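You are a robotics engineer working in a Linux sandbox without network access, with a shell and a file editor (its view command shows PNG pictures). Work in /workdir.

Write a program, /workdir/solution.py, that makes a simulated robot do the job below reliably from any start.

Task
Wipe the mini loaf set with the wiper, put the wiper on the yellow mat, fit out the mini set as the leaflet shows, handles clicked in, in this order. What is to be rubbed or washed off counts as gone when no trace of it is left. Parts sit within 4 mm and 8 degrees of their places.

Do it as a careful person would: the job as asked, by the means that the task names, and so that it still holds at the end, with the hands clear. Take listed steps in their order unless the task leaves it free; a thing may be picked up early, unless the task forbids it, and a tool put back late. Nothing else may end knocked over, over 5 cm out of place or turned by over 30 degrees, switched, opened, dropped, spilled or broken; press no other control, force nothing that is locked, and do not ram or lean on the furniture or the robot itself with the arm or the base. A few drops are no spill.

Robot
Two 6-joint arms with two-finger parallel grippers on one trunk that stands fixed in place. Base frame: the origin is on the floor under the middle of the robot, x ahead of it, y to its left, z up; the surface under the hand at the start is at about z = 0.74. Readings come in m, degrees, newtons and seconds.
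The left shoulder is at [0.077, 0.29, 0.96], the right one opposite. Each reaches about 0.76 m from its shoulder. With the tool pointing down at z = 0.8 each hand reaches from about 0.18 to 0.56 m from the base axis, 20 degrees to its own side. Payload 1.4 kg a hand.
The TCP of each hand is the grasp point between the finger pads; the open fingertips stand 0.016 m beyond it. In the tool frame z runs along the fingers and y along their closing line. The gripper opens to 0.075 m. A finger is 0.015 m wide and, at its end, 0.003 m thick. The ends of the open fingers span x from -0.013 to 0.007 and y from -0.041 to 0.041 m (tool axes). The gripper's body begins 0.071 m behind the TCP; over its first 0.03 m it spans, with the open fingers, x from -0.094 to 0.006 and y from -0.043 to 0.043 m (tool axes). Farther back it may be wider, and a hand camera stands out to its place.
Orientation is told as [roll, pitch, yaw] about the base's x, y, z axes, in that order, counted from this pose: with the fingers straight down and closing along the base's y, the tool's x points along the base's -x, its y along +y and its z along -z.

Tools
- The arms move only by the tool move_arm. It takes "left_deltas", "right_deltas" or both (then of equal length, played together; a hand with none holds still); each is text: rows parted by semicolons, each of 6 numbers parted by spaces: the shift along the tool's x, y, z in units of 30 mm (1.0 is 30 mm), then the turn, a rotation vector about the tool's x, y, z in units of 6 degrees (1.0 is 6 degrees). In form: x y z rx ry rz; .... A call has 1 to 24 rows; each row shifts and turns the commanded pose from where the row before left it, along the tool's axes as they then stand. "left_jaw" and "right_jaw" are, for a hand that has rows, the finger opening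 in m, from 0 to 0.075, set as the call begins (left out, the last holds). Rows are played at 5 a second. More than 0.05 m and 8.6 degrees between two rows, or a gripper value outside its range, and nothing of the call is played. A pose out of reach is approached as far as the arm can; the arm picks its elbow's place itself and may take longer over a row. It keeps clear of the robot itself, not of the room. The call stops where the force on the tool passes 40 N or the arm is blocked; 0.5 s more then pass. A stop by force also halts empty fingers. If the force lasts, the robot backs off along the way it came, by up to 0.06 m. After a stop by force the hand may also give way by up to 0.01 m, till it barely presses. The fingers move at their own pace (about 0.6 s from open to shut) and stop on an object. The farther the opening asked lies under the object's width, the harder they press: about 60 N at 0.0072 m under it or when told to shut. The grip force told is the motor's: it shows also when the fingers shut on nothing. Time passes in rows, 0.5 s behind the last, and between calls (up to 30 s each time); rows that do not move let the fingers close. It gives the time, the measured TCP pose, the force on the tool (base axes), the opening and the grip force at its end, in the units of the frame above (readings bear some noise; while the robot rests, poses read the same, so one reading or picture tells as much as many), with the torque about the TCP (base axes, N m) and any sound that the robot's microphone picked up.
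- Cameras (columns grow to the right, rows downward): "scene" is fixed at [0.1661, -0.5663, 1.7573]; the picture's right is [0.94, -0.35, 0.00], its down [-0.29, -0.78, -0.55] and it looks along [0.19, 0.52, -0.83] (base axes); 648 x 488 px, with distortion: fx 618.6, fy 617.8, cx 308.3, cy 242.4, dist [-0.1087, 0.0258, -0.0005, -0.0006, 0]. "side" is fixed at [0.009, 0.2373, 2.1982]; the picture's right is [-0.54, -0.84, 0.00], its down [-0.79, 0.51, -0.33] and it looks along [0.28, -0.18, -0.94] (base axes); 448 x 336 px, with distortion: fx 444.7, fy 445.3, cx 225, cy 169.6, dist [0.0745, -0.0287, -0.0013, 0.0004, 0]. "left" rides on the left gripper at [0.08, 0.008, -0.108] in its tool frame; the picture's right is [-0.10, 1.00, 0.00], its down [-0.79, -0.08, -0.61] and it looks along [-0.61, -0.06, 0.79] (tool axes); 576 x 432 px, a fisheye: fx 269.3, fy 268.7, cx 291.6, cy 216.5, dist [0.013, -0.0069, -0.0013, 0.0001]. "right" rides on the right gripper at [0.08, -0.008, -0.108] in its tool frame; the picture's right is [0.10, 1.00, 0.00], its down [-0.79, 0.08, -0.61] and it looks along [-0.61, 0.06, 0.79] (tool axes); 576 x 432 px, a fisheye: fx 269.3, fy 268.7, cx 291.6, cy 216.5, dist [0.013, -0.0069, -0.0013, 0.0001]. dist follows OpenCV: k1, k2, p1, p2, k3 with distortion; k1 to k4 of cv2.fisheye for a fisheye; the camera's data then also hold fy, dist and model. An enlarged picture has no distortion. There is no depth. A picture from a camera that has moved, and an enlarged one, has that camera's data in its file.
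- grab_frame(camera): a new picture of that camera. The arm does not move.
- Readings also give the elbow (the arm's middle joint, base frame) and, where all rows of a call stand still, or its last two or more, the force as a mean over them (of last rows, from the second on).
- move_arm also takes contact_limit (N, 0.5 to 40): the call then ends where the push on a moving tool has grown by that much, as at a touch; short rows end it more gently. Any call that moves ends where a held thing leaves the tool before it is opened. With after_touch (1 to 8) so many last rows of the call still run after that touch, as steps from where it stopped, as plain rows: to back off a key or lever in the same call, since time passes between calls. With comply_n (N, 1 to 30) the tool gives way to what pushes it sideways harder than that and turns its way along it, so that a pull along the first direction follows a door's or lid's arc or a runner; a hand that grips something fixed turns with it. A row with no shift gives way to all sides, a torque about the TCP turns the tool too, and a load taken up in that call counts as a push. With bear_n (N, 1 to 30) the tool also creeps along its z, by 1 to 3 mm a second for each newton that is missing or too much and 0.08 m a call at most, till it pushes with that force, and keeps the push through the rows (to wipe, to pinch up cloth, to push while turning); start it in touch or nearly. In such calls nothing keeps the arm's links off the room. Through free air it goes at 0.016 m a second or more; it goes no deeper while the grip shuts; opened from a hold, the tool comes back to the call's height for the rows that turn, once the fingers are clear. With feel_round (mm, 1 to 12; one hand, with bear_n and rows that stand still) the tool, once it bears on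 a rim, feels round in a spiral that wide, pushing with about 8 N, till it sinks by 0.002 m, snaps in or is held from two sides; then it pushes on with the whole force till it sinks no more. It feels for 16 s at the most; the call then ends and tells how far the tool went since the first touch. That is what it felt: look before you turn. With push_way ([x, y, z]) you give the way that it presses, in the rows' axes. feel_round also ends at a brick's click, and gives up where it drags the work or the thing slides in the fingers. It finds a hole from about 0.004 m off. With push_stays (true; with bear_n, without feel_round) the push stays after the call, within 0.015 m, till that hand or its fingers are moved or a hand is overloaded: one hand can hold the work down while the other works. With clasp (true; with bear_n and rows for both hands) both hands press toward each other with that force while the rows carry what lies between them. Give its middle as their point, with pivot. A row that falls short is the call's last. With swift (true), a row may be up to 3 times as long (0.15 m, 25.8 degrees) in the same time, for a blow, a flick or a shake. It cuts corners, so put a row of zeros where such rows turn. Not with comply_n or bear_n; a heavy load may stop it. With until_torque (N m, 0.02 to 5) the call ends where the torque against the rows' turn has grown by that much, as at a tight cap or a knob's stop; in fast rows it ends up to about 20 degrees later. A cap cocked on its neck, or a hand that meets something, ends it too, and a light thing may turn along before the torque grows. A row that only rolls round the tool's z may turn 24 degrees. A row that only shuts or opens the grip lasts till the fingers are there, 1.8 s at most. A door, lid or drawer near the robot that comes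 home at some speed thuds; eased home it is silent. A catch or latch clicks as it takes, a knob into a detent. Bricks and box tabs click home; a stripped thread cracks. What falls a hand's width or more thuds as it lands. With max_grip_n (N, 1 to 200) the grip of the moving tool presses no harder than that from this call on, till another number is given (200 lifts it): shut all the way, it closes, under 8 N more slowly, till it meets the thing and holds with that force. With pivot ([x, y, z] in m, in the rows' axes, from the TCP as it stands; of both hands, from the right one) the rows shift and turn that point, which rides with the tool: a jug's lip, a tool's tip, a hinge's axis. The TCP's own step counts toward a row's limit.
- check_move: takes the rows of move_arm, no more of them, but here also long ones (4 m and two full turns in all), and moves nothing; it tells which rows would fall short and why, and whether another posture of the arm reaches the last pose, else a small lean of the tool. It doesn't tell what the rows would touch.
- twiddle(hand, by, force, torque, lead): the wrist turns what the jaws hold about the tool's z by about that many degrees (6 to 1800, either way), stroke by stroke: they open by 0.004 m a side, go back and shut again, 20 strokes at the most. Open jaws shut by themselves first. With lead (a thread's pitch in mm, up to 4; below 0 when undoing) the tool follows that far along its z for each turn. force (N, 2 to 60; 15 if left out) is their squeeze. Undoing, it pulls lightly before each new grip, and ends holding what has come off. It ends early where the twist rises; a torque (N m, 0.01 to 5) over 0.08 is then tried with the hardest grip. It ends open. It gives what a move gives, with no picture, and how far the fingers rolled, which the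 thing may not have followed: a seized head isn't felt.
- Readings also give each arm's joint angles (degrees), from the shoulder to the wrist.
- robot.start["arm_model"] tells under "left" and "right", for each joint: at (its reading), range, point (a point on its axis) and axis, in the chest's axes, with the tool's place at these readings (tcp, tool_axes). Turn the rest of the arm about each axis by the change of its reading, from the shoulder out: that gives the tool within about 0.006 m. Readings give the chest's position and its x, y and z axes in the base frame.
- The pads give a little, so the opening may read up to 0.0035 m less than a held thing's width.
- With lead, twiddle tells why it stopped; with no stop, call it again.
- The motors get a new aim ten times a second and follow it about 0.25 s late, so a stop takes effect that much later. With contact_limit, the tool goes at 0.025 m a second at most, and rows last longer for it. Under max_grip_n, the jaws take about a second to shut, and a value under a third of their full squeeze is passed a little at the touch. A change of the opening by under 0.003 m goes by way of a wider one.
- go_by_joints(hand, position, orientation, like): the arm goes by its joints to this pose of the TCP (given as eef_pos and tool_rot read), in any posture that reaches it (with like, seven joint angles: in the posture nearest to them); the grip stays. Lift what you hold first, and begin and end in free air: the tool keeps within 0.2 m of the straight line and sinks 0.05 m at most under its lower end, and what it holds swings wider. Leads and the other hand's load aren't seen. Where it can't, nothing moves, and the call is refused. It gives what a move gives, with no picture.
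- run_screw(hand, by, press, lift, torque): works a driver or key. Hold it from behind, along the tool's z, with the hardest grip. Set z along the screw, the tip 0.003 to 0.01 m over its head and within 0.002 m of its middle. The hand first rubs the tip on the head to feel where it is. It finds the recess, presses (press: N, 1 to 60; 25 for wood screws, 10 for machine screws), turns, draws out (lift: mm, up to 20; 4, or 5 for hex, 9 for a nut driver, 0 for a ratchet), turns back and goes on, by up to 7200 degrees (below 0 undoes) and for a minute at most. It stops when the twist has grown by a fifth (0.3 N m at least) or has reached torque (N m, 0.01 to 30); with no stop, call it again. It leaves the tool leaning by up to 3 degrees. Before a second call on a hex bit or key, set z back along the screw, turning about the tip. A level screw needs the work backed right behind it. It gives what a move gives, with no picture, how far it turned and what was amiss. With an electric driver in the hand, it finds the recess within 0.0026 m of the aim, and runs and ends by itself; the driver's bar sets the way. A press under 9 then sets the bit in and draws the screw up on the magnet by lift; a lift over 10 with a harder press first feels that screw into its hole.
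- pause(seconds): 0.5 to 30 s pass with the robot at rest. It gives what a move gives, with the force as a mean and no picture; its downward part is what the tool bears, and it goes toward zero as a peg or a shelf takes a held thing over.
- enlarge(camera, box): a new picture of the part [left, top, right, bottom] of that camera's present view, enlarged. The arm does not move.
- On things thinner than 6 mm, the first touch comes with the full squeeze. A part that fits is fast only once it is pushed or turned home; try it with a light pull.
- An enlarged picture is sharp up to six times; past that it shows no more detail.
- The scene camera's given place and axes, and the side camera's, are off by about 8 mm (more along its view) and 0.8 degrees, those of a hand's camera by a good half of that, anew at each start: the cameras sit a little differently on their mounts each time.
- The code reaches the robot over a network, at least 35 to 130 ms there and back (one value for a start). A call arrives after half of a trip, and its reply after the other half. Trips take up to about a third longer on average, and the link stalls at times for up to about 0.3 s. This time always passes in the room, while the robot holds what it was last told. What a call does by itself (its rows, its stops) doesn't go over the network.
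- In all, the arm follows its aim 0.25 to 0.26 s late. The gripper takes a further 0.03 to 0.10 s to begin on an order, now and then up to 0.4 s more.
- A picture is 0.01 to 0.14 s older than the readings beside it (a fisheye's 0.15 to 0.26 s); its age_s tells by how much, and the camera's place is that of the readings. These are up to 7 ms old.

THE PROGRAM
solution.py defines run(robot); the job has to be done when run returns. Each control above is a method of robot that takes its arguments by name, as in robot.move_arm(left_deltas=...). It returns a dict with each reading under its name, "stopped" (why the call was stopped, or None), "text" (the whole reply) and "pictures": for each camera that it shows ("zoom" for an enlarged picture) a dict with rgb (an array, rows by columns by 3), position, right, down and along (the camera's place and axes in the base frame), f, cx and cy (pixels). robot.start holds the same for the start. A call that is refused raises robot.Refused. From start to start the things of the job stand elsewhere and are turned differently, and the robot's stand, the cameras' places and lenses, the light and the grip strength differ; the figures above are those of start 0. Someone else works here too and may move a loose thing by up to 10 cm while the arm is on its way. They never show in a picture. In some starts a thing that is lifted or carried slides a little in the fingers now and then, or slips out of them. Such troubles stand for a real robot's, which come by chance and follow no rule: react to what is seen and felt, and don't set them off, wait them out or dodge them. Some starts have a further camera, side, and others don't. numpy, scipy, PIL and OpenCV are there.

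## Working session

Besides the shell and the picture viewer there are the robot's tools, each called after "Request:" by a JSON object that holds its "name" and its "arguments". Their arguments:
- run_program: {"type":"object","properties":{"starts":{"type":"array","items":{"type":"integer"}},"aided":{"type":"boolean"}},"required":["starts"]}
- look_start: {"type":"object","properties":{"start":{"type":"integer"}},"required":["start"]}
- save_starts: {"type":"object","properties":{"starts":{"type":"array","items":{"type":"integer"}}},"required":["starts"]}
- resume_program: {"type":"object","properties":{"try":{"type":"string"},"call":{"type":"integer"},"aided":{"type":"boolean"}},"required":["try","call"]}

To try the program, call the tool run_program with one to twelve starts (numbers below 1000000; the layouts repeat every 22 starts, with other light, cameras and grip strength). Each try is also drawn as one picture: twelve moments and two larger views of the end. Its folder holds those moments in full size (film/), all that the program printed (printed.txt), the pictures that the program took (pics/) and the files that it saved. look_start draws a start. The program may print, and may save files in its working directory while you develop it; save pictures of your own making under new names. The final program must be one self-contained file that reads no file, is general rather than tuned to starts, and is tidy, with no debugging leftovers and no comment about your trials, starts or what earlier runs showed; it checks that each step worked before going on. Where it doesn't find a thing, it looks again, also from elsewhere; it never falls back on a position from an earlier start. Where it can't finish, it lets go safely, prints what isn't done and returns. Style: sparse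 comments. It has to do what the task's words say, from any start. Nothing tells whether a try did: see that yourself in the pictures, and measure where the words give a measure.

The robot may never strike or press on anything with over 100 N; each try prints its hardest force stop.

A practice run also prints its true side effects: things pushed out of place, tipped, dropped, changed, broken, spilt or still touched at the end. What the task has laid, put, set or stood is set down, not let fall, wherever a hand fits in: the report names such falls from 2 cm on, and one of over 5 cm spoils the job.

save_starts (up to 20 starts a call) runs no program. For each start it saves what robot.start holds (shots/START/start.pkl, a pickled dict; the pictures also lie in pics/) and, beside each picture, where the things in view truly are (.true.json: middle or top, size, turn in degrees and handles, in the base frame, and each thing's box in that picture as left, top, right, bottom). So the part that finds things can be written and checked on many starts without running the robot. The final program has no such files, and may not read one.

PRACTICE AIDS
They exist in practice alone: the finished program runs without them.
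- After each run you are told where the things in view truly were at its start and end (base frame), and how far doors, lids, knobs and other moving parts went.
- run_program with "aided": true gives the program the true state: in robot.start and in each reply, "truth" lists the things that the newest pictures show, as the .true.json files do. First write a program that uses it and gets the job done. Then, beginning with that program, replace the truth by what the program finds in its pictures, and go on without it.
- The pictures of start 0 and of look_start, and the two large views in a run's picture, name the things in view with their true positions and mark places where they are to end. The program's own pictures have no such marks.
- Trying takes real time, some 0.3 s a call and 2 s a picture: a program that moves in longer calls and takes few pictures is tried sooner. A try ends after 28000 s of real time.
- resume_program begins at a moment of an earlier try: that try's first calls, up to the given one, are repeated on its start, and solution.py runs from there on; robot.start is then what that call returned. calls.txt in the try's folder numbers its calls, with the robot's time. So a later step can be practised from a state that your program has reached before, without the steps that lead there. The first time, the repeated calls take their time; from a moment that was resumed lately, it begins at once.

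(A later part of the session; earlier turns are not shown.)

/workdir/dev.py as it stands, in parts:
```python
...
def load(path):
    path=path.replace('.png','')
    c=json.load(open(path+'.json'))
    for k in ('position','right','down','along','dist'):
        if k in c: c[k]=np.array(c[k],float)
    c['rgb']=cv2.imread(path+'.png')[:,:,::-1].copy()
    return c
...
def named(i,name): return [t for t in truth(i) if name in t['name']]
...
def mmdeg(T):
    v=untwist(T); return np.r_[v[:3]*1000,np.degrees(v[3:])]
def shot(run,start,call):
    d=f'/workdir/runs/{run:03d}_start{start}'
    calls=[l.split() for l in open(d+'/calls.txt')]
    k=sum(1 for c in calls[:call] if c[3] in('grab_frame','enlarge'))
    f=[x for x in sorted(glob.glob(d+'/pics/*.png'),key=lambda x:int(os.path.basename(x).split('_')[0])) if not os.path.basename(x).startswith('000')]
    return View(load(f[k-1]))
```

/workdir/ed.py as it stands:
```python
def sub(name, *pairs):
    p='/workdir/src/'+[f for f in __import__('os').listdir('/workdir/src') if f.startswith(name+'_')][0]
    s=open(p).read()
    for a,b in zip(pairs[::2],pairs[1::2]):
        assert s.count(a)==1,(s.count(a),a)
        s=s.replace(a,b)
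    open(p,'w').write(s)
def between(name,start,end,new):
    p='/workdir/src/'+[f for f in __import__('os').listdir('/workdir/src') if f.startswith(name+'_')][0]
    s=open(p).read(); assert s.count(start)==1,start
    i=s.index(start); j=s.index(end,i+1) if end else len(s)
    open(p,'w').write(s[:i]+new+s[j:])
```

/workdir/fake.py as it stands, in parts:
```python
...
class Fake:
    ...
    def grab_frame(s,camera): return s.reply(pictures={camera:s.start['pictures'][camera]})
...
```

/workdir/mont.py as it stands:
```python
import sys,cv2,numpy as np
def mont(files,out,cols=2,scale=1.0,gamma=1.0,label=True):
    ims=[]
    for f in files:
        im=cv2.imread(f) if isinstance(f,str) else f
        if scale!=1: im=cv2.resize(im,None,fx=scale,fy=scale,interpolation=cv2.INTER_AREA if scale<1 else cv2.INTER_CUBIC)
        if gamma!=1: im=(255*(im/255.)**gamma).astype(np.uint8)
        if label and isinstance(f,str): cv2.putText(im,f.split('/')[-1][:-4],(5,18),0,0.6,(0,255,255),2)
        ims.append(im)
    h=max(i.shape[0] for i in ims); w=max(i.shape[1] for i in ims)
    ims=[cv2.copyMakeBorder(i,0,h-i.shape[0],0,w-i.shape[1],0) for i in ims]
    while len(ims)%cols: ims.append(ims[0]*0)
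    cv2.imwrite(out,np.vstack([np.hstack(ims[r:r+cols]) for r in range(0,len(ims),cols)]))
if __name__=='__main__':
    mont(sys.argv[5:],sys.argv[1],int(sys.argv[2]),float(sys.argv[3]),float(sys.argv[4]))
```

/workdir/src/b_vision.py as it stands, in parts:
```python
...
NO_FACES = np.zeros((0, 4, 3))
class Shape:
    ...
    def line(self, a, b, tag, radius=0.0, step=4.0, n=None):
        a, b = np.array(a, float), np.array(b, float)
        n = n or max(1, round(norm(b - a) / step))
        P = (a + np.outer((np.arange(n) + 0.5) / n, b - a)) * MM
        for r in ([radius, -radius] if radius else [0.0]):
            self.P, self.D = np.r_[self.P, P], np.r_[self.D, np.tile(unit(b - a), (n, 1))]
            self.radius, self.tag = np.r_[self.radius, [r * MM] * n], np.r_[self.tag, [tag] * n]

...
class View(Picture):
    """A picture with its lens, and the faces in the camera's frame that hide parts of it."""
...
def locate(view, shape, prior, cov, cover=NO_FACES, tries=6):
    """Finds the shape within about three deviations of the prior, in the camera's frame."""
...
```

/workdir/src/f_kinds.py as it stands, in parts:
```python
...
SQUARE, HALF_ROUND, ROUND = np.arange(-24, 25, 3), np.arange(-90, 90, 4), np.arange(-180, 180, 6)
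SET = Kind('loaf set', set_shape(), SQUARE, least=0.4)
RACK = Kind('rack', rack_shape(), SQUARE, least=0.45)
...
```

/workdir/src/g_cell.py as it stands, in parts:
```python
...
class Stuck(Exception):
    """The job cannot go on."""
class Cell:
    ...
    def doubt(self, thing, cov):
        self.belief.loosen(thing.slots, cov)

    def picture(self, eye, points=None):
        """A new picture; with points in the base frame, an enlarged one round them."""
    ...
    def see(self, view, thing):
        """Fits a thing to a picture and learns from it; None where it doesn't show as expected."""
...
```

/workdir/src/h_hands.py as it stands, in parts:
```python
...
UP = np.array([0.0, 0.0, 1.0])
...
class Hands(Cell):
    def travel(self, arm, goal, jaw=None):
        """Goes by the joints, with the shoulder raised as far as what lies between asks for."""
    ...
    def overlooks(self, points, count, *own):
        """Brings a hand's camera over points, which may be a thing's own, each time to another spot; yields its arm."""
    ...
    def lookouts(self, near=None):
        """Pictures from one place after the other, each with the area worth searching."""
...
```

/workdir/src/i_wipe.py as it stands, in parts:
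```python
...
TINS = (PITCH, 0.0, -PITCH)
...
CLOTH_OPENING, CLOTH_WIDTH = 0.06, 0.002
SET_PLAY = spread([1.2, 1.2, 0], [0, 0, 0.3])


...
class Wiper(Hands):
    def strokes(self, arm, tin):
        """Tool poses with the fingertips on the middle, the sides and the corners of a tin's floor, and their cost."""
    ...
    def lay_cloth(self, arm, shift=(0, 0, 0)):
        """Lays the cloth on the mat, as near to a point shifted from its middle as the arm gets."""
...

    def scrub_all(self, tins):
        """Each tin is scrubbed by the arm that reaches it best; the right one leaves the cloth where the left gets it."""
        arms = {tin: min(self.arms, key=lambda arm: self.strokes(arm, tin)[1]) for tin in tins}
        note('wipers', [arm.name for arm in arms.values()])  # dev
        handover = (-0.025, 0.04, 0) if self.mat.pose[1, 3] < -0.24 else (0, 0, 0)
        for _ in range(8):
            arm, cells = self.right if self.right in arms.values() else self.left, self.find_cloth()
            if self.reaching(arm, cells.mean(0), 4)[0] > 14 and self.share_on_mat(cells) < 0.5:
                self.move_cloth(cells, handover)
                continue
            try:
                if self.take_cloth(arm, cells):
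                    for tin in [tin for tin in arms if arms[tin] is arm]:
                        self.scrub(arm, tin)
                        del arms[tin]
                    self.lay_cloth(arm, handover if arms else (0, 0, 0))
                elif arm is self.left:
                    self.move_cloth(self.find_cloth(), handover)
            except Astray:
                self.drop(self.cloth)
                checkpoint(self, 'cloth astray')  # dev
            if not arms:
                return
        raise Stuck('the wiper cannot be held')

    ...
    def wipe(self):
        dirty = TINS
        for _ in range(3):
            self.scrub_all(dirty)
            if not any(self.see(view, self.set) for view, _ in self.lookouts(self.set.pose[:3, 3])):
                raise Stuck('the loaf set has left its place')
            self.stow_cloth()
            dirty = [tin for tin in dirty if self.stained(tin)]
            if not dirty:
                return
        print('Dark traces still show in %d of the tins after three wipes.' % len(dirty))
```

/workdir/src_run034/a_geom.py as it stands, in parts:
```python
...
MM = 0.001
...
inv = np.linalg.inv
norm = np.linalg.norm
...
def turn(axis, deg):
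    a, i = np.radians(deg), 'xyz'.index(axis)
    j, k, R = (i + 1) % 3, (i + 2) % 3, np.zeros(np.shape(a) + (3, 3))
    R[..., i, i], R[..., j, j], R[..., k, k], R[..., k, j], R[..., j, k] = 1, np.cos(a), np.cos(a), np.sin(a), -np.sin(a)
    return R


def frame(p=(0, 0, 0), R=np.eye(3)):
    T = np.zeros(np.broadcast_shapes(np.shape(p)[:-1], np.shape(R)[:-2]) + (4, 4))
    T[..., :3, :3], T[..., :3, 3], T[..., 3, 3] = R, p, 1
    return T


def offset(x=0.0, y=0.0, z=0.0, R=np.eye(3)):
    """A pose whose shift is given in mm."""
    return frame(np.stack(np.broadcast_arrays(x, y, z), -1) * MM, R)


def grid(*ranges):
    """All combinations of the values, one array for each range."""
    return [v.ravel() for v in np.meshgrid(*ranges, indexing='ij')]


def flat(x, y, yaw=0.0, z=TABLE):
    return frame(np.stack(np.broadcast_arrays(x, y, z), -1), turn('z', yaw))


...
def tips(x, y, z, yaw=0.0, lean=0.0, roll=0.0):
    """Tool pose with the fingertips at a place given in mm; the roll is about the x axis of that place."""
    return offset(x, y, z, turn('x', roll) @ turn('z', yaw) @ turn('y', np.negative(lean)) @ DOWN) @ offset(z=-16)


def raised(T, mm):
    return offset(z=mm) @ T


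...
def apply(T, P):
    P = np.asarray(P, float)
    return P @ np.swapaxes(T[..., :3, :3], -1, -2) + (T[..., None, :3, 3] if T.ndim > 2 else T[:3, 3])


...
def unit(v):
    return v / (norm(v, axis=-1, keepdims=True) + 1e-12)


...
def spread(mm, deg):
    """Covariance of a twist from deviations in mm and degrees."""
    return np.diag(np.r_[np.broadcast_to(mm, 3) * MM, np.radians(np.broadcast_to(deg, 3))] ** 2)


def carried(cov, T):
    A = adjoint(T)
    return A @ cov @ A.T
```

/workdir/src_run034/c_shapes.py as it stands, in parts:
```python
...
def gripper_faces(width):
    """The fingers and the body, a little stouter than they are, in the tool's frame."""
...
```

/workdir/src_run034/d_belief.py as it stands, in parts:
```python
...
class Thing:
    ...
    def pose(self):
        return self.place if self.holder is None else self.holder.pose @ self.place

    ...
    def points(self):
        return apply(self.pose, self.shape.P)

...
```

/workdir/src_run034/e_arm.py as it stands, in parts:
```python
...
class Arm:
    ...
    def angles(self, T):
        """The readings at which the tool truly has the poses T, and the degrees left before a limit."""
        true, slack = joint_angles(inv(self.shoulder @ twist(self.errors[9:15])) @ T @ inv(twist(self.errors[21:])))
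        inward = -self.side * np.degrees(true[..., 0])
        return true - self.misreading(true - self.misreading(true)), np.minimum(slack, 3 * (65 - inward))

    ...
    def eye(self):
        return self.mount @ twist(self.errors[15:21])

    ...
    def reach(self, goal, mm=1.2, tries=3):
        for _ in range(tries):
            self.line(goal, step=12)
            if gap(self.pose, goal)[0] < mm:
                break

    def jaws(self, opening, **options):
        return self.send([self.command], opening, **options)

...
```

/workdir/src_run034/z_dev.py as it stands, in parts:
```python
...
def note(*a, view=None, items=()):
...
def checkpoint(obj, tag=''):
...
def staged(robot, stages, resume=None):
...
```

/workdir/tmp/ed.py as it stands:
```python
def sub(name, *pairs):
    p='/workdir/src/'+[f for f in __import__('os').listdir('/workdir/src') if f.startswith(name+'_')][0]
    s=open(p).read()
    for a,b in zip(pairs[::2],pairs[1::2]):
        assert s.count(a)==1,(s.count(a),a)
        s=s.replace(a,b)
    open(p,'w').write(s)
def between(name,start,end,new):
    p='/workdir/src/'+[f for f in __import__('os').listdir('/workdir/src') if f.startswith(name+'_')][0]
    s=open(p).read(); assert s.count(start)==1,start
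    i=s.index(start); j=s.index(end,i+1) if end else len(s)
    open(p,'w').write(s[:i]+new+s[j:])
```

```bash
cd /workdir && cat > w/wide.py <<'E'
from dev import *
import re
WIDE=spread([10,8,5],[2,3.5,2.5])
num=lambda f:int(os.path.basename(f).split('_')[0])
cases=[offset(12,0,7,turn('y',-6)),offset(-12,0,7,turn('y',6)),offset(0,14,7,turn('x',3.2)),offset(15,-15,14,turn('z',4)),offset(25,5,8,turn('z',-5)@turn('y',-7))]
for d in sorted(glob.glob('/workdir/runs/03[46]_start*'))[int(sys.argv[1])::2]:
    run,start=map(int,re.findall(r'(\d+)_start(\d+)',d)[0])
    fs=sorted(glob.glob(d+'/pics/*.png'),key=num)
    last=min(i for i in range(1,len(fs)-3) if 'scene' in fs[i] and 'scene' in fs[i-1] and num(fs[i])>60)
    hand=[f for f in fs[last:] if 'left' in f or 'right' in f]
    f=[f for f in hand if os.path.exists(f.replace('%03d_'%num(f),'%03d_'%(num(f)+1)).replace('left','zoom').replace('right','zoom'))][1]
    v=View(load(f)); t=named(start,'loaf set')[0]
    S=flat(*t['centre'][:2],t['yaw']+90)
    s=1 if 'left' in f else -1
    axes = [[-0.0976 * s, 0.9952, 0], [-0.7867, -0.0772 * s, -0.6124], [-0.6095, -0.0597 * s, 0.7905]]
    mount = frame([0.08, 0.0078 * s, -0.1074], Rotation.from_matrix(np.transpose(axes)).as_matrix())
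    v.cover=apply(inv(mount),gripper_faces(0.075))
    prior=inv(v.told)@S
    f0=locate(v,SET.shape,prior,carried(spread(10,3),inv(prior)),tries=12)
    f0=locate(v,SET.shape,f0.T,spread(3,1))
    home=f0.T
    row='%d %.2f n%d |'%(start,f0.score,f0.count)
    for C in [offset(1.5,-1.5,-1)]+cases:
        g=locate(v,SET.shape,home@inv(C),WIDE)
        e=mmdeg(inv(home)@g.T)
        row+=' %.2f (%.1f z%.1f %.1f)'%(g.score,norm(e[:2]),e[2],norm(e[3:]))
    print(row,flush=True)
E
(./py w/wide.py 0 > tmp/w0.txt & ./py w/wide.py 1 > tmp/w1.txt; wait); cat tmp/w0.txt tmp/w1.txt
```

```text
80 0.51 n468 | 0.51 (0.1 z0.1 0.2) 0.50 (0.2 z0.1 0.3) 0.51 (0.1 z-0.1 0.1) 0.51 (0.1 z0.0 0.2) 0.51 (0.0 z-0.1 0.2) 0.51 (3.0 z0.3 0.3)
82 0.52 n468 | 0.51 (0.1 z0.0 0.2) 0.52 (0.1 z-0.1 0.1) 0.52 (0.4 z-0.2 0.6) 0.52 (0.2 z-0.1 0.3) 0.48 (1.7 z-0.8 1.2) 0.51 (0.1 z-0.2 0.1)
84 0.52 n482 | 0.52 (0.0 z0.0 0.0) 0.52 (0.1 z-0.0 0.2) 0.52 (0.3 z-0.2 0.1) 0.46 (1.9 z-0.9 1.7) 0.52 (0.0 z-0.1 0.1) 0.52 (0.0 z-0.1 0.3)
86 0.52 n477 | 0.51 (0.2 z-0.1 0.1) 0.51 (0.1 z-0.1 0.1) 0.52 (0.2 z-0.1 0.3) 0.51 (0.3 z-0.2 0.2) 0.52 (0.2 z-0.2 0.2) 0.51 (0.3 z-0.0 0.3)
88 0.52 n466 | 0.51 (0.2 z0.1 0.1) 0.49 (1.5 z-0.7 1.7) 0.52 (0.0 z-0.1 0.3) 0.49 (1.6 z-0.7 1.6) 0.52 (0.1 z-0.1 0.1) 0.52 (0.1 z0.1 0.3)
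90 0.51 n466 | 0.52 (0.1 z0.0 0.2) 0.51 (0.1 z-0.1 0.1) 0.52 (0.1 z-0.1 0.3) 0.52 (0.1 z0.0 0.1) 0.51 (0.2 z-0.1 0.2) 0.51 (0.0 z-0.1 0.0)
100 0.48 n402 | 0.49 (0.0 z-0.0 0.0) 0.49 (0.1 z0.0 0.1) 0.49 (0.1 z-0.1 0.2) 0.48 (0.1 z0.1 0.1) 0.49 (0.2 z-0.3 0.4) 0.49 (0.1 z0.1 0.2)
102 0.52 n468 | 0.52 (0.2 z0.1 0.2) 0.53 (0.5 z-0.2 0.5) 0.52 (0.4 z0.0 0.4) 0.53 (0.4 z0.3 0.4) 0.53 (0.6 z0.1 0.3) 0.52 (0.1 z-0.0 0.1)
92 0.54 n472 | 0.54 (0.1 z0.0 0.1) 0.54 (0.0 z-0.0 0.1) 0.54 (0.2 z-0.1 0.2) 0.54 (0.0 z-0.0 0.1) 0.54 (0.1 z-0.1 0.1) 0.54 (0.1 z0.0 0.2)
94 0.51 n405 | 0.50 (0.1 z-0.0 0.1) 0.50 (0.0 z-0.0 0.1) 0.51 (0.1 z-0.1 0.1) 0.51 (0.1 z-0.0 0.1) 0.50 (0.1 z-0.1 0.1) 0.49 (0.3 z-0.1 0.3)
96 0.53 n484 | 0.54 (0.1 z-0.1 0.1) 0.53 (0.1 z-0.1 0.2) 0.53 (0.3 z-0.2 0.1) 0.53 (0.1 z-0.1 0.1) 0.53 (0.0 z-0.1 0.0) 0.53 (0.0 z-0.1 0.3)
98 0.58 n257 | 0.58 (0.1 z0.3 0.4) 0.58 (0.1 z-0.3 0.1) 0.58 (0.2 z-0.2 0.5) 0.58 (0.2 z0.4 0.4) 0.60 (0.1 z0.2 0.3) 0.54 (0.1 z-0.4 0.5)
81 0.52 n476 | 0.51 (0.8 z0.5 0.7) 0.52 (0.1 z-0.0 0.1) 0.52 (1.1 z0.5 1.1) 0.51 (0.9 z0.6 0.8) 0.51 (0.5 z0.1 0.5) 0.52 (0.1 z0.0 0.1)
83 0.50 n483 | 0.51 (0.4 z0.3 0.3) 0.50 (0.3 z-0.2 0.5) 0.50 (2.3 z-0.5 1.2) 0.51 (0.4 z0.3 0.4) 0.51 (0.5 z-0.0 0.3) 0.51 (0.6 z-0.1 0.7)
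85 0.53 n474 | 0.53 (0.0 z0.0 0.0) 0.53 (0.1 z-0.0 0.2) 0.53 (0.1 z-0.1 0.2) 0.53 (0.0 z-0.0 0.1) 0.53 (0.0 z-0.1 0.1) 0.53 (0.1 z-0.0 0.2)
87 0.52 n480 | 0.52 (0.0 z0.0 0.1) 0.53 (0.0 z-0.1 0.3) 0.52 (0.1 z-0.1 0.2) 0.53 (0.1 z-0.0 0.2) 0.52 (0.1 z-0.2 0.2) 0.53 (0.0 z-0.1 0.4)
89 0.56 n374 | 0.56 (0.4 z0.4 0.4) 0.55 (0.4 z0.3 0.4) 0.56 (0.2 z-0.3 0.2) 0.56 (0.0 z-0.1 0.0) 0.55 (0.2 z0.1 0.2) 0.56 (0.1 z-0.1 0.1)
91 0.53 n489 | 0.54 (0.2 z-0.1 0.0) 0.52 (1.7 z-1.0 1.7) 0.53 (0.3 z-0.2 0.2) 0.54 (0.2 z-0.1 0.0) 0.52 (0.1 z-0.3 0.2) 0.51 (0.3 z-0.1 0.3)
101 0.53 n463 | 0.54 (0.1 z0.0 0.1) 0.53 (0.0 z-0.0 0.0) 0.54 (0.1 z-0.1 0.3) 0.54 (0.1 z0.0 0.1) 0.53 (0.1 z-0.1 0.1) 0.53 (0.0 z-0.0 0.1)
103 0.52 n476 | 0.51 (0.0 z0.0 0.0) 0.51 (0.2 z-0.0 0.2) 0.52 (0.2 z-0.1 0.2) 0.52 (0.1 z0.0 0.1) 0.51 (0.1 z-0.1 0.1) 0.52 (0.0 z-0.1 0.3)
93 0.55 n482 | 0.54 (0.0 z-0.0 0.0) 0.55 (0.1 z-0.1 0.1) 0.56 (0.4 z-0.2 0.2) 0.54 (0.1 z-0.0 0.1) 0.55 (0.2 z-0.2 0.1) 0.55 (0.0 z-0.1 0.3)
95 0.53 n483 | 0.53 (0.2 z0.1 0.2) 0.53 (0.1 z-0.0 0.1) 0.52 (0.6 z0.3 0.6) 0.52 (0.6 z0.5 0.6) 0.53 (0.1 z-0.1 0.1) 0.53 (0.1 z0.0 0.2)
97 0.52 n480 | 0.52 (0.0 z-0.0 0.1) 0.52 (0.0 z-0.0 0.1) 0.51 (0.3 z-0.2 0.4) 0.52 (0.2 z-0.1 0.0) 0.51 (2.9 z-0.5 0.6) 0.52 (0.1 z0.0 0.1)
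99 0.50 n422 | 0.51 (0.9 z-0.4 1.5) 0.51 (0.1 z0.0 0.2) 0.51 (1.1 z-0.6 1.8) 0.50 (0.2 z-0.2 0.3) 0.51 (1.1 z-0.6 1.7) 0.51 (0.2 z0.1 0.4)
```

```bash
cd /workdir && cat > tmp/e.py <<'E'
from ed import *
sub('i', '''SET_PLAY = spread([1.2, 1.2, 0], [0, 0, 0.3])
''', '''SET_PLAY, SET_ADRIFT = spread([1.2, 1.2, 0], [0, 0, 0.3]), spread([10, 8, 5], [2, 3.5, 2.5])
''',
'''    def scrub_all(self, tins):
''', '''    def set_shift(self, guess):
        """How the set stands in the frame of its place in the cradle."""
        for wider, arm in enumerate(self.overlooks(self.set.points(), 3, self.set), 1):
            view = self.picture(arm)
            home = inv(arm.camera) @ self.set.pose
            fit = locate(view, SET.shape, home @ guess, wider * SET_ADRIFT)
            note('SHIFT', arm.name, '%.2f' % fit.score, fit.count, mmdeg(inv(home) @ fit.T), view=view, items=[(SET.shape, fit.T, NO_FACES)])  # dev
            if fit.score > SET.least:
                return inv(home) @ fit.T
        raise Stuck('the loaf set has left its place')

    def push_set(self, shift):
        """Pushes the set toward its place, with the fingertips low on the inside of a tin."""
        home = self.set.pose
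        # points under the set show the side to which it leans as well as its shift
        under = np.array([[0, tin, -60] for tin in TINS]) * MM
        back = (under - apply(shift, under))[:, :2]
        k = 1 if norm(back[0] - back[2]) < 0.5 * norm(back[1]) else norm(back, axis=1).argmax()
        way = np.sign(back[k]) * (np.abs(back[k]) > 0.45 * np.abs(back[k]).max())
        self.set.place = home @ shift
        arm = min(self.arms, key=lambda arm: self.strokes(arm, TINS[k])[1])
        poses = self.strokes(arm, TINS[k])[0]
        wall, push = raised(poses[tuple(way)], 12), home[:3, :2] @ way
        note('PUSH', arm.name, k, way, back[k] * 1000)  # dev
        self.travel(arm, raised(poses[0, 0], 90), 0)
        arm.line(raised(poses[0, 0], 14), wall, step=10)
        goal = home @ inv(self.set.pose) @ wall
        arm.line(offset(*(goal - wall)[:2, 3] / MM + 12 * push[:2]) @ wall, step=4, free=False, force=5 * unit(push))
        note('pushed', (arm.pose - wall)[:3, 3] * 1000, arm.force)  # dev
        self.set.place = home
        arm.line(raised(poses[0, 0], 14), free=False)
        arm.line(raised(poses[0, 0], 90))

    def reseat(self):
        """The cloth can lift the set onto the corners of its cradle."""
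        shift = np.eye(4)
        for _ in range(7):
            shift = self.set_shift(shift)
            if shift[2, 3] < 4 * MM:
                return
            self.push_set(shift)
            self.doubt(self.set, SET_PLAY)
        raise Stuck('the loaf set does not go back into its cradle')

    def scrub_all(self, tins):
''',
'''                checkpoint(self, 'cloth astray')  # dev
''', '''                checkpoint(self, 'cloth astray')  # dev
            self.reseat()
''',
'''            if not any(self.see(view, self.set) for view, _ in self.lookouts(self.set.pose[:3, 3])):
                raise Stuck('the loaf set has left its place')
''', '')
E
./py tmp/e.py; grep -h "cloth astray" -B6 -A6 runs/0{28,29,31,32,33}_*/log.txt | cut -c1-150 | head -70; grep -c "cloth astray" runs/0{28,29,31,32,33}_*/log.txt | grep -v ':0'
```

```text
(no output)
```

```bash
cd /workdir && cat > tmp/e.py <<'E'
from ed import *
sub('i', '''                checkpoint(self, 'cloth astray')  # dev
            self.reseat()
''', '''                checkpoint(self, 'cloth astray')  # dev
''', '''                    self.lay_cloth(arm, handover if arms else (0, 0, 0))
''', '''                    self.lay_cloth(arm, handover if arms else (0, 0, 0))
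                    self.reseat()
''')
E
./py tmp/e.py; cat > w/r5.py <<'E'


def set_truth(job, tag):
    job.robot.grab_frame(camera='scene')
    note('TRUTH', tag, [(np.array(t['centre']) * 1000, t['yaw'], t['tilt']) for t in (job.robot.truth or []) if t['name'] == 'mini loaf set'], 'mine', mmdeg(inv(flat(0, 0)) @ job.set.pose))


def dislodge(job, dx, dy, yaw):
    arm, S = job.left, job.set.pose
    lean, y = grid((12, 20, 27, 34), (36, -36))
    T = S @ tips(0, y, 40, 0, lean)
    T = T[(arm.angles(T)[1] - 0.3 * lean).argmax()]
    job.travel(arm, raised(T, 50), 0.018)
    job.see(job.picture(arm), job.set)
    arm.reach(raised(T, 24), 2)
    arm.line(T, step=8, free=False)
    arm.jaws(0)
    U = S @ offset(dx, dy, 0, turn('z', yaw)) @ inv(S) @ T
    arm.line(raised(T, 34), raised(U, 34), raised(U, 10), step=7, free=False, force=5 * UP)
    arm.line(arm.pose, free=False)
    arm.jaws(0.02)
    arm.line(raised(arm.pose, 50))
    set_truth(job, 'dislodged %s' % ((dx, dy, yaw),))
    job.doubt(job.set, SET_PLAY)
    try:
        job.reseat()
    finally:
        set_truth(job, 'reseated')


def trials(job):
    cases = [(13, 0, 0), (-13, 0, 0), (0, 13, 0), (0, -13, 0), (11, 11, 0), (0, 0, 6), (20, -8, -4), (7, 0, 0), (-10, -10, 3), (8, 0, -4)]
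    rng = np.random.default_rng(int(abs(job.robot.start['pictures']['scene']['position'][0]) * 1e6))
    for i in [0, *rng.permutation(9)[:3] + 1]:
        dislodge(job, *cases[i])


def run(robot):
    staged(robot, ['survey', 'reseat', trials, 'withdraw'])
E
./mk w/r5.py
```

```text
2388 solution.py
```

Request:
{"name": "run_program", "arguments": {"starts": [98,0,3,7,12,17], "aided": true}}

```text
start 98: the program ran to its end; ended at 203 s after 124 calls; force stops 0; side effects: none; picture: runs/038_start98/film.png
truly, at the start (base frame, m): wiper middle [0.384, -0.216, 0.751]; mini loaf set middle [0.54, 0.06, 0.772], turned -90.0 degrees; yellow mat top [0.385, -0.218, 0.744], turned -90.0 degrees; pierced false floor middle [0.362, 0.168, 0.752], turned -87.0 degrees; tin divider middle [0.522, -0.174, 0.764], turned -90.0 degrees; mini sliding lid middle [0.33, 0.353, 0.755], turned 176.0 degrees; pierced false floor middle [0.359, 0.077, 0.752], turned -79.0 degrees; tin divider middle [0.56, -0.174, 0.764], turned -90.0 degrees; mini sliding lid middle [0.448, 0.325, 0.755], turned -174.0 degrees; pierced false floor middle [0.346, -0.026, 0.752], turned -85.0 degrees; tin divider middle [0.598, -0.174, 0.764], turned -90.0 degrees; mini sliding lid middle [0.564, 0.34, 0.755], turned -175.0 degrees; carrying handle middle [0.56, -0.244, 0.778], turned -90.0 degrees; carrying handle middle [0.56, -0.286, 0.778], turned -90.0 degrees; red spacer middle [0.325, -0.565, 0.752], turned 180.0 degrees; five-hole plate middle [0.385, -0.435, 0.748], turned -65.0 degrees
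truly, at the end (base frame, m): wiper middle [0.384, -0.216, 0.751]; mini loaf set middle [0.538, 0.058, 0.772], turned -90.0 degrees; yellow mat top [0.385, -0.218, 0.744], turned -90.0 degrees; pierced false floor middle [0.362, 0.168, 0.752], turned -87.0 degrees; tin divider middle [0.522, -0.174, 0.764], turned -90.0 degrees; mini sliding lid middle [0.33, 0.353, 0.755], turned 176.0 degrees; pierced false floor middle [0.359, 0.077, 0.752], turned -79.0 degrees; tin divider middle [0.56, -0.174, 0.764], turned -90.0 degrees; mini sliding lid middle [0.448, 0.325, 0.755], turned -174.0 degrees; pierced false floor middle [0.346, -0.026, 0.752], turned -85.0 degrees; tin divider middle [0.598, -0.174, 0.764], turned -90.0 degrees; mini sliding lid middle [0.564, 0.34, 0.755], turned -175.0 degrees; carrying handle middle [0.56, -0.244, 0.778], turned -90.0 degrees; carrying handle middle [0.56, -0.286, 0.778], turned -90.0 degrees; red spacer middle [0.325, -0.565, 0.752], turned 180.0 degrees; short silver post middle [0.37, -0.625, 0.771], turned 180.0 degrees
END withdraw

start 0: the program ran to its end; ended at 188 s after 127 calls; force stops 0; side effects: none; picture: runs/038_start0/film.png
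truly, at the start (base frame, m): wiper middle [0.384, -0.266, 0.751]; mini loaf set middle [0.54, 0.01, 0.772], turned -90.0 degrees; yellow mat top [0.385, -0.268, 0.744], turned -90.0 degrees; pierced false floor middle [0.332, 0.114, 0.752], turned -90.0 degrees; tin divider middle [0.522, -0.224, 0.764], turned -90.0 degrees; mini sliding lid middle [0.335, 0.29, 0.755], turned -164.0 degrees; pierced false floor middle [0.342, 0.006, 0.752], turned -101.0 degrees; tin divider middle [0.56, -0.224, 0.764], turned -90.0 degrees; mini sliding lid middle [0.471, 0.281, 0.755], turned 170.0 degrees; pierced false floor middle [0.356, -0.094, 0.752], turned -86.0 degrees; tin divider middle [0.598, -0.224, 0.764], turned -90.0 degrees; mini sliding lid middle [0.647, 0.319, 0.755], turned -114.0 degrees; carrying handle middle [0.56, -0.294, 0.778], turned -90.0 degrees; carrying handle middle [0.56, -0.336, 0.778], turned -90.0 degrees; five-hole plate middle [0.385, -0.485, 0.748], turned -65.0 degrees; red spacer middle [0.325, -0.615, 0.752], turned 180.0 degrees
truly, at the end (base frame, m): wiper middle [0.384, -0.266, 0.751]; mini loaf set middle [0.539, 0.008, 0.772], turned -90.0 degrees; yellow mat top [0.385, -0.268, 0.744], turned -90.0 degrees; pierced false floor middle [0.332, 0.114, 0.752], turned -90.0 degrees; tin divider middle [0.522, -0.224, 0.764], turned -90.0 degrees; mini sliding lid middle [0.335, 0.29, 0.755], turned -164.0 degrees; pierced false floor middle [0.342, 0.006, 0.752], turned -101.0 degrees; tin divider middle [0.56, -0.224, 0.764], turned -90.0 degrees; mini sliding lid middle [0.471, 0.281, 0.755], turned 170.0 degrees; pierced false floor middle [0.356, -0.094, 0.752], turned -86.0 degrees; tin divider middle [0.598, -0.224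, 0.764], turned -90.0 degrees; mini sliding lid middle [0.647, 0.319, 0.755], turned -114.0 degrees; carrying handle middle [0.56, -0.294, 0.778], turned -90.0 degrees; carrying handle middle [0.56, -0.336, 0.778], turned -90.0 degrees; red spacer middle [0.325, -0.615, 0.752], turned 180.0 degrees; five-hole plate middle [0.385, -0.485, 0.748], turned -65.0 degrees
END withdraw

start 3: the program ran to its end; ended at 242 s after 146 calls; force stops 0; side effects: none; picture: runs/038_start3/film.png
truly, at the start (base frame, m): wiper middle [0.384, -0.216, 0.751]; mini loaf set middle [0.54, 0.06, 0.772], turned -90.0 degrees; yellow mat top [0.385, -0.218, 0.744], turned -90.0 degrees; pierced false floor middle [0.352, 0.152, 0.752], turned -85.0 degrees; tin divider middle [0.522, -0.174, 0.764], turned -90.0 degrees; mini sliding lid middle [0.328, 0.311, 0.755], turned -15.0 degrees; pierced false floor middle [0.354, 0.051, 0.752], turned -88.0 degrees; tin divider middle [0.56, -0.174, 0.764], turned -90.0 degrees; mini sliding lid middle [0.458, 0.345, 0.755], turned -174.0 degrees; pierced false floor middle [0.354, -0.04, 0.752], turned -83.0 degrees; tin divider middle [0.598, -0.174, 0.764], turned -90.0 degrees; mini sliding lid middle [0.571, 0.331, 0.755], turned 177.0 degrees; carrying handle middle [0.56, -0.244, 0.778], turned -90.0 degrees; carrying handle middle [0.56, -0.286, 0.778], turned -90.0 degrees; red spacer middle [0.325, -0.565, 0.752], turned 180.0 degrees; five-hole plate middle [0.385, -0.435, 0.748], turned -65.0 degrees
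truly, at the end (base frame, m): wiper middle [0.384, -0.216, 0.751]; mini loaf set middle [0.538, 0.058, 0.772], turned -90.0 degrees; yellow mat top [0.385, -0.218, 0.744], turned -90.0 degrees; pierced false floor middle [0.352, 0.152, 0.752], turned -85.0 degrees; tin divider middle [0.522, -0.174, 0.764], turned -90.0 degrees; mini sliding lid middle [0.328, 0.311, 0.755], turned -15.0 degrees; pierced false floor middle [0.354, 0.051, 0.752], turned -88.0 degrees; tin divider middle [0.56, -0.174, 0.764], turned -90.0 degrees; mini sliding lid middle [0.458, 0.345, 0.755], turned -174.0 degrees; pierced false floor middle [0.354, -0.04, 0.752], turned -83.0 degrees; tin divider middle [0.598, -0.174, 0.764], turned -90.0 degrees; mini sliding lid middle [0.571, 0.331, 0.755], turned 177.0 degrees; carrying handle middle [0.56, -0.244, 0.778], turned -90.0 degrees; carrying handle middle [0.56, -0.286, 0.778], turned -90.0 degrees; red spacer middle [0.325, -0.565, 0.752], turned 180.0 degrees; short silver post middle [0.37, -0.625, 0.771], turned 180.0 degrees
END withdraw

start 7: the program ran to its end; ended at 282 s after 154 calls; force stops 0; side effects: none; picture: runs/038_start7/film.png
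truly, at the start (base frame, m): wiper middle [0.384, -0.216, 0.751]; mini loaf set middle [0.54, 0.06, 0.772], turned -90.0 degrees; yellow mat top [0.385, -0.218, 0.744], turned -90.0 degrees; pierced false floor middle [0.338, 0.139, 0.752], turned 95.0 degrees; tin divider middle [0.522, -0.174, 0.764], turned -90.0 degrees; mini sliding lid middle [0.325, 0.337, 0.755], turned 174.0 degrees; pierced false floor middle [0.35, 0.053, 0.752], turned -95.0 degrees; tin divider middle [0.56, -0.174, 0.764], turned -90.0 degrees; mini sliding lid middle [0.451, 0.324, 0.755], turned -172.0 degrees; pierced false floor middle [0.349, -0.036, 0.752], turned -90.0 degrees; tin divider middle [0.598, -0.174, 0.764], turned -90.0 degrees; mini sliding lid middle [0.588, 0.353, 0.755], turned -179.0 degrees; carrying handle middle [0.56, -0.244, 0.778], turned -90.0 degrees; carrying handle middle [0.56, -0.286, 0.778], turned -90.0 degrees; red spacer middle [0.325, -0.565, 0.752], turned 180.0 degrees; five-hole plate middle [0.385, -0.435, 0.748], turned -65.0 degrees
truly, at the end (base frame, m): wiper middle [0.384, -0.216, 0.751]; mini loaf set middle [0.542, 0.062, 0.772], turned -90.0 degrees; yellow mat top [0.385, -0.218, 0.744], turned -90.0 degrees; pierced false floor middle [0.338, 0.139, 0.752], turned 95.0 degrees; tin divider middle [0.522, -0.174, 0.764], turned -90.0 degrees; mini sliding lid middle [0.325, 0.337, 0.755], turned 174.0 degrees; pierced false floor middle [0.35, 0.053, 0.752], turned -95.0 degrees; tin divider middle [0.56, -0.174, 0.764], turned -90.0 degrees; mini sliding lid middle [0.451, 0.324, 0.755], turned -172.0 degrees; pierced false floor middle [0.349, -0.036, 0.752], turned -90.0 degrees; tin divider middle [0.598, -0.174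, 0.764], turned -90.0 degrees; mini sliding lid middle [0.588, 0.353, 0.755], turned -179.0 degrees; carrying handle middle [0.56, -0.244, 0.778], turned -90.0 degrees; carrying handle middle [0.56, -0.286, 0.778], turned -90.0 degrees; red spacer middle [0.325, -0.565, 0.752], turned 180.0 degrees; short silver post middle [0.37, -0.625, 0.771], turned 180.0 degrees
END withdraw

start 12: the program ran to its end; ended at 263 s after 157 calls; force stops 0; side effects: none; picture: runs/038_start12/film.png
truly, at the start (base frame, m): wiper middle [0.384, -0.116, 0.751]; mini loaf set middle [0.54, 0.16, 0.772], turned -90.0 degrees; yellow mat top [0.385, -0.118, 0.744], turned -90.0 degrees; pierced false floor middle [0.36, 0.242, 0.752], turned 89.0 degrees; tin divider middle [0.522, -0.074, 0.764], turned -90.0 degrees; mini sliding lid middle [0.341, 0.451, 0.755], turned 172.0 degrees; pierced false floor middle [0.365, 0.122, 0.752], turned 72.0 degrees; tin divider middle [0.56, -0.074, 0.764], turned -90.0 degrees; mini sliding lid middle [0.46, 0.429, 0.755], turned -177.0 degrees; pierced false floor middle [0.356, 0.02, 0.752], turned 95.0 degrees; tin divider middle [0.598, -0.074, 0.764], turned -90.0 degrees; mini sliding lid middle [0.64, 0.457, 0.755], turned 70.0 degrees; carrying handle middle [0.56, -0.144, 0.778], turned -90.0 degrees; carrying handle middle [0.56, -0.186, 0.778], turned -90.0 degrees; red spacer middle [0.325, -0.465, 0.752], turned 180.0 degrees; short silver post middle [0.37, -0.525, 0.771], turned 180.0 degrees
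truly, at the end (base frame, m): wiper middle [0.384, -0.116, 0.751]; mini loaf set middle [0.545, 0.146, 0.778], turned -79.0 degrees; yellow mat top [0.385, -0.118, 0.744], turned -90.0 degrees; pierced false floor middle [0.36, 0.242, 0.752], turned 89.0 degrees; tin divider middle [0.522, -0.074, 0.764], turned -90.0 degrees; mini sliding lid middle [0.341, 0.451, 0.755], turned 172.0 degrees; pierced false floor middle [0.365, 0.122, 0.752], turned 72.0 degrees; tin divider middle [0.56, -0.074, 0.764], turned -90.0 degrees; mini sliding lid middle [0.46, 0.429, 0.755], turned -177.0 degrees; pierced false floor middle [0.356, 0.02, 0.752], turned 95.0 degrees; tin divider middle [0.598, -0.074, 0.764], turned -90.0 degrees; mini sliding lid middle [0.64, 0.457, 0.755], turned 70.0 degrees; carrying handle middle [0.56, -0.144, 0.778], turned -90.0 degrees; carrying handle middle [0.56, -0.186, 0.778], turned -90.0 degrees; red spacer middle [0.325, -0.465, 0.752], turned 180.0 degrees; short silver post middle [0.37, -0.525, 0.771], turned 180.0 degrees
END withdraw

start 17: the program ran to its end; ended at 228 s after 143 calls; force stops 0; side effects: none; picture: runs/038_start17/film.png
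truly, at the start (base frame, m): wiper middle [0.384, -0.266, 0.751]; mini loaf set middle [0.54, 0.01, 0.772], turned -90.0 degrees; yellow mat top [0.385, -0.268, 0.744], turned -90.0 degrees; pierced false floor middle [0.344, 0.094, 0.752], turned -78.0 degrees; tin divider middle [0.522, -0.224, 0.764], turned -90.0 degrees; mini sliding lid middle [0.33, 0.267, 0.755], turned -8.0 degrees; pierced false floor middle [0.358, 0.01, 0.752], turned -91.0 degrees; tin divider middle [0.56, -0.224, 0.764], turned -90.0 degrees; mini sliding lid middle [0.448, 0.298, 0.755], turned 179.0 degrees; pierced false floor middle [0.351, -0.123, 0.754], turned -56.0 degrees; tin divider middle [0.598, -0.224, 0.764], turned -90.0 degrees; mini sliding lid middle [0.558, 0.276, 0.755], turned -176.0 degrees; carrying handle middle [0.56, -0.294, 0.778], turned -90.0 degrees; carrying handle middle [0.56, -0.336, 0.778], turned -90.0 degrees; red spacer middle [0.325, -0.615, 0.752], turned 180.0 degrees; five-hole plate middle [0.385, -0.485, 0.748], turned -65.0 degrees
truly, at the end (base frame, m): wiper middle [0.384, -0.266, 0.751]; mini loaf set middle [0.54, 0.008, 0.772], turned -90.0 degrees; yellow mat top [0.385, -0.268, 0.744], turned -90.0 degrees; pierced false floor middle [0.344, 0.094, 0.752], turned -78.0 degrees; tin divider middle [0.522, -0.224, 0.764], turned -90.0 degrees; mini sliding lid middle [0.33, 0.267, 0.755], turned -8.0 degrees; pierced false floor middle [0.358, 0.01, 0.752], turned -91.0 degrees; tin divider middle [0.56, -0.224, 0.764], turned -90.0 degrees; mini sliding lid middle [0.448, 0.298, 0.755], turned 179.0 degrees; pierced false floor middle [0.351, -0.123, 0.754], turned -56.0 degrees; tin divider middle [0.598, -0.224, 0.764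], turned -90.0 degrees; mini sliding lid middle [0.558, 0.276, 0.755], turned -176.0 degrees; carrying handle middle [0.56, -0.294, 0.778], turned -90.0 degrees; carrying handle middle [0.56, -0.336, 0.778], turned -90.0 degrees; red spacer middle [0.325, -0.615, 0.752], turned 180.0 degrees; five-hole plate middle [0.385, -0.485, 0.748], turned -65.0 degrees
END withdraw
```

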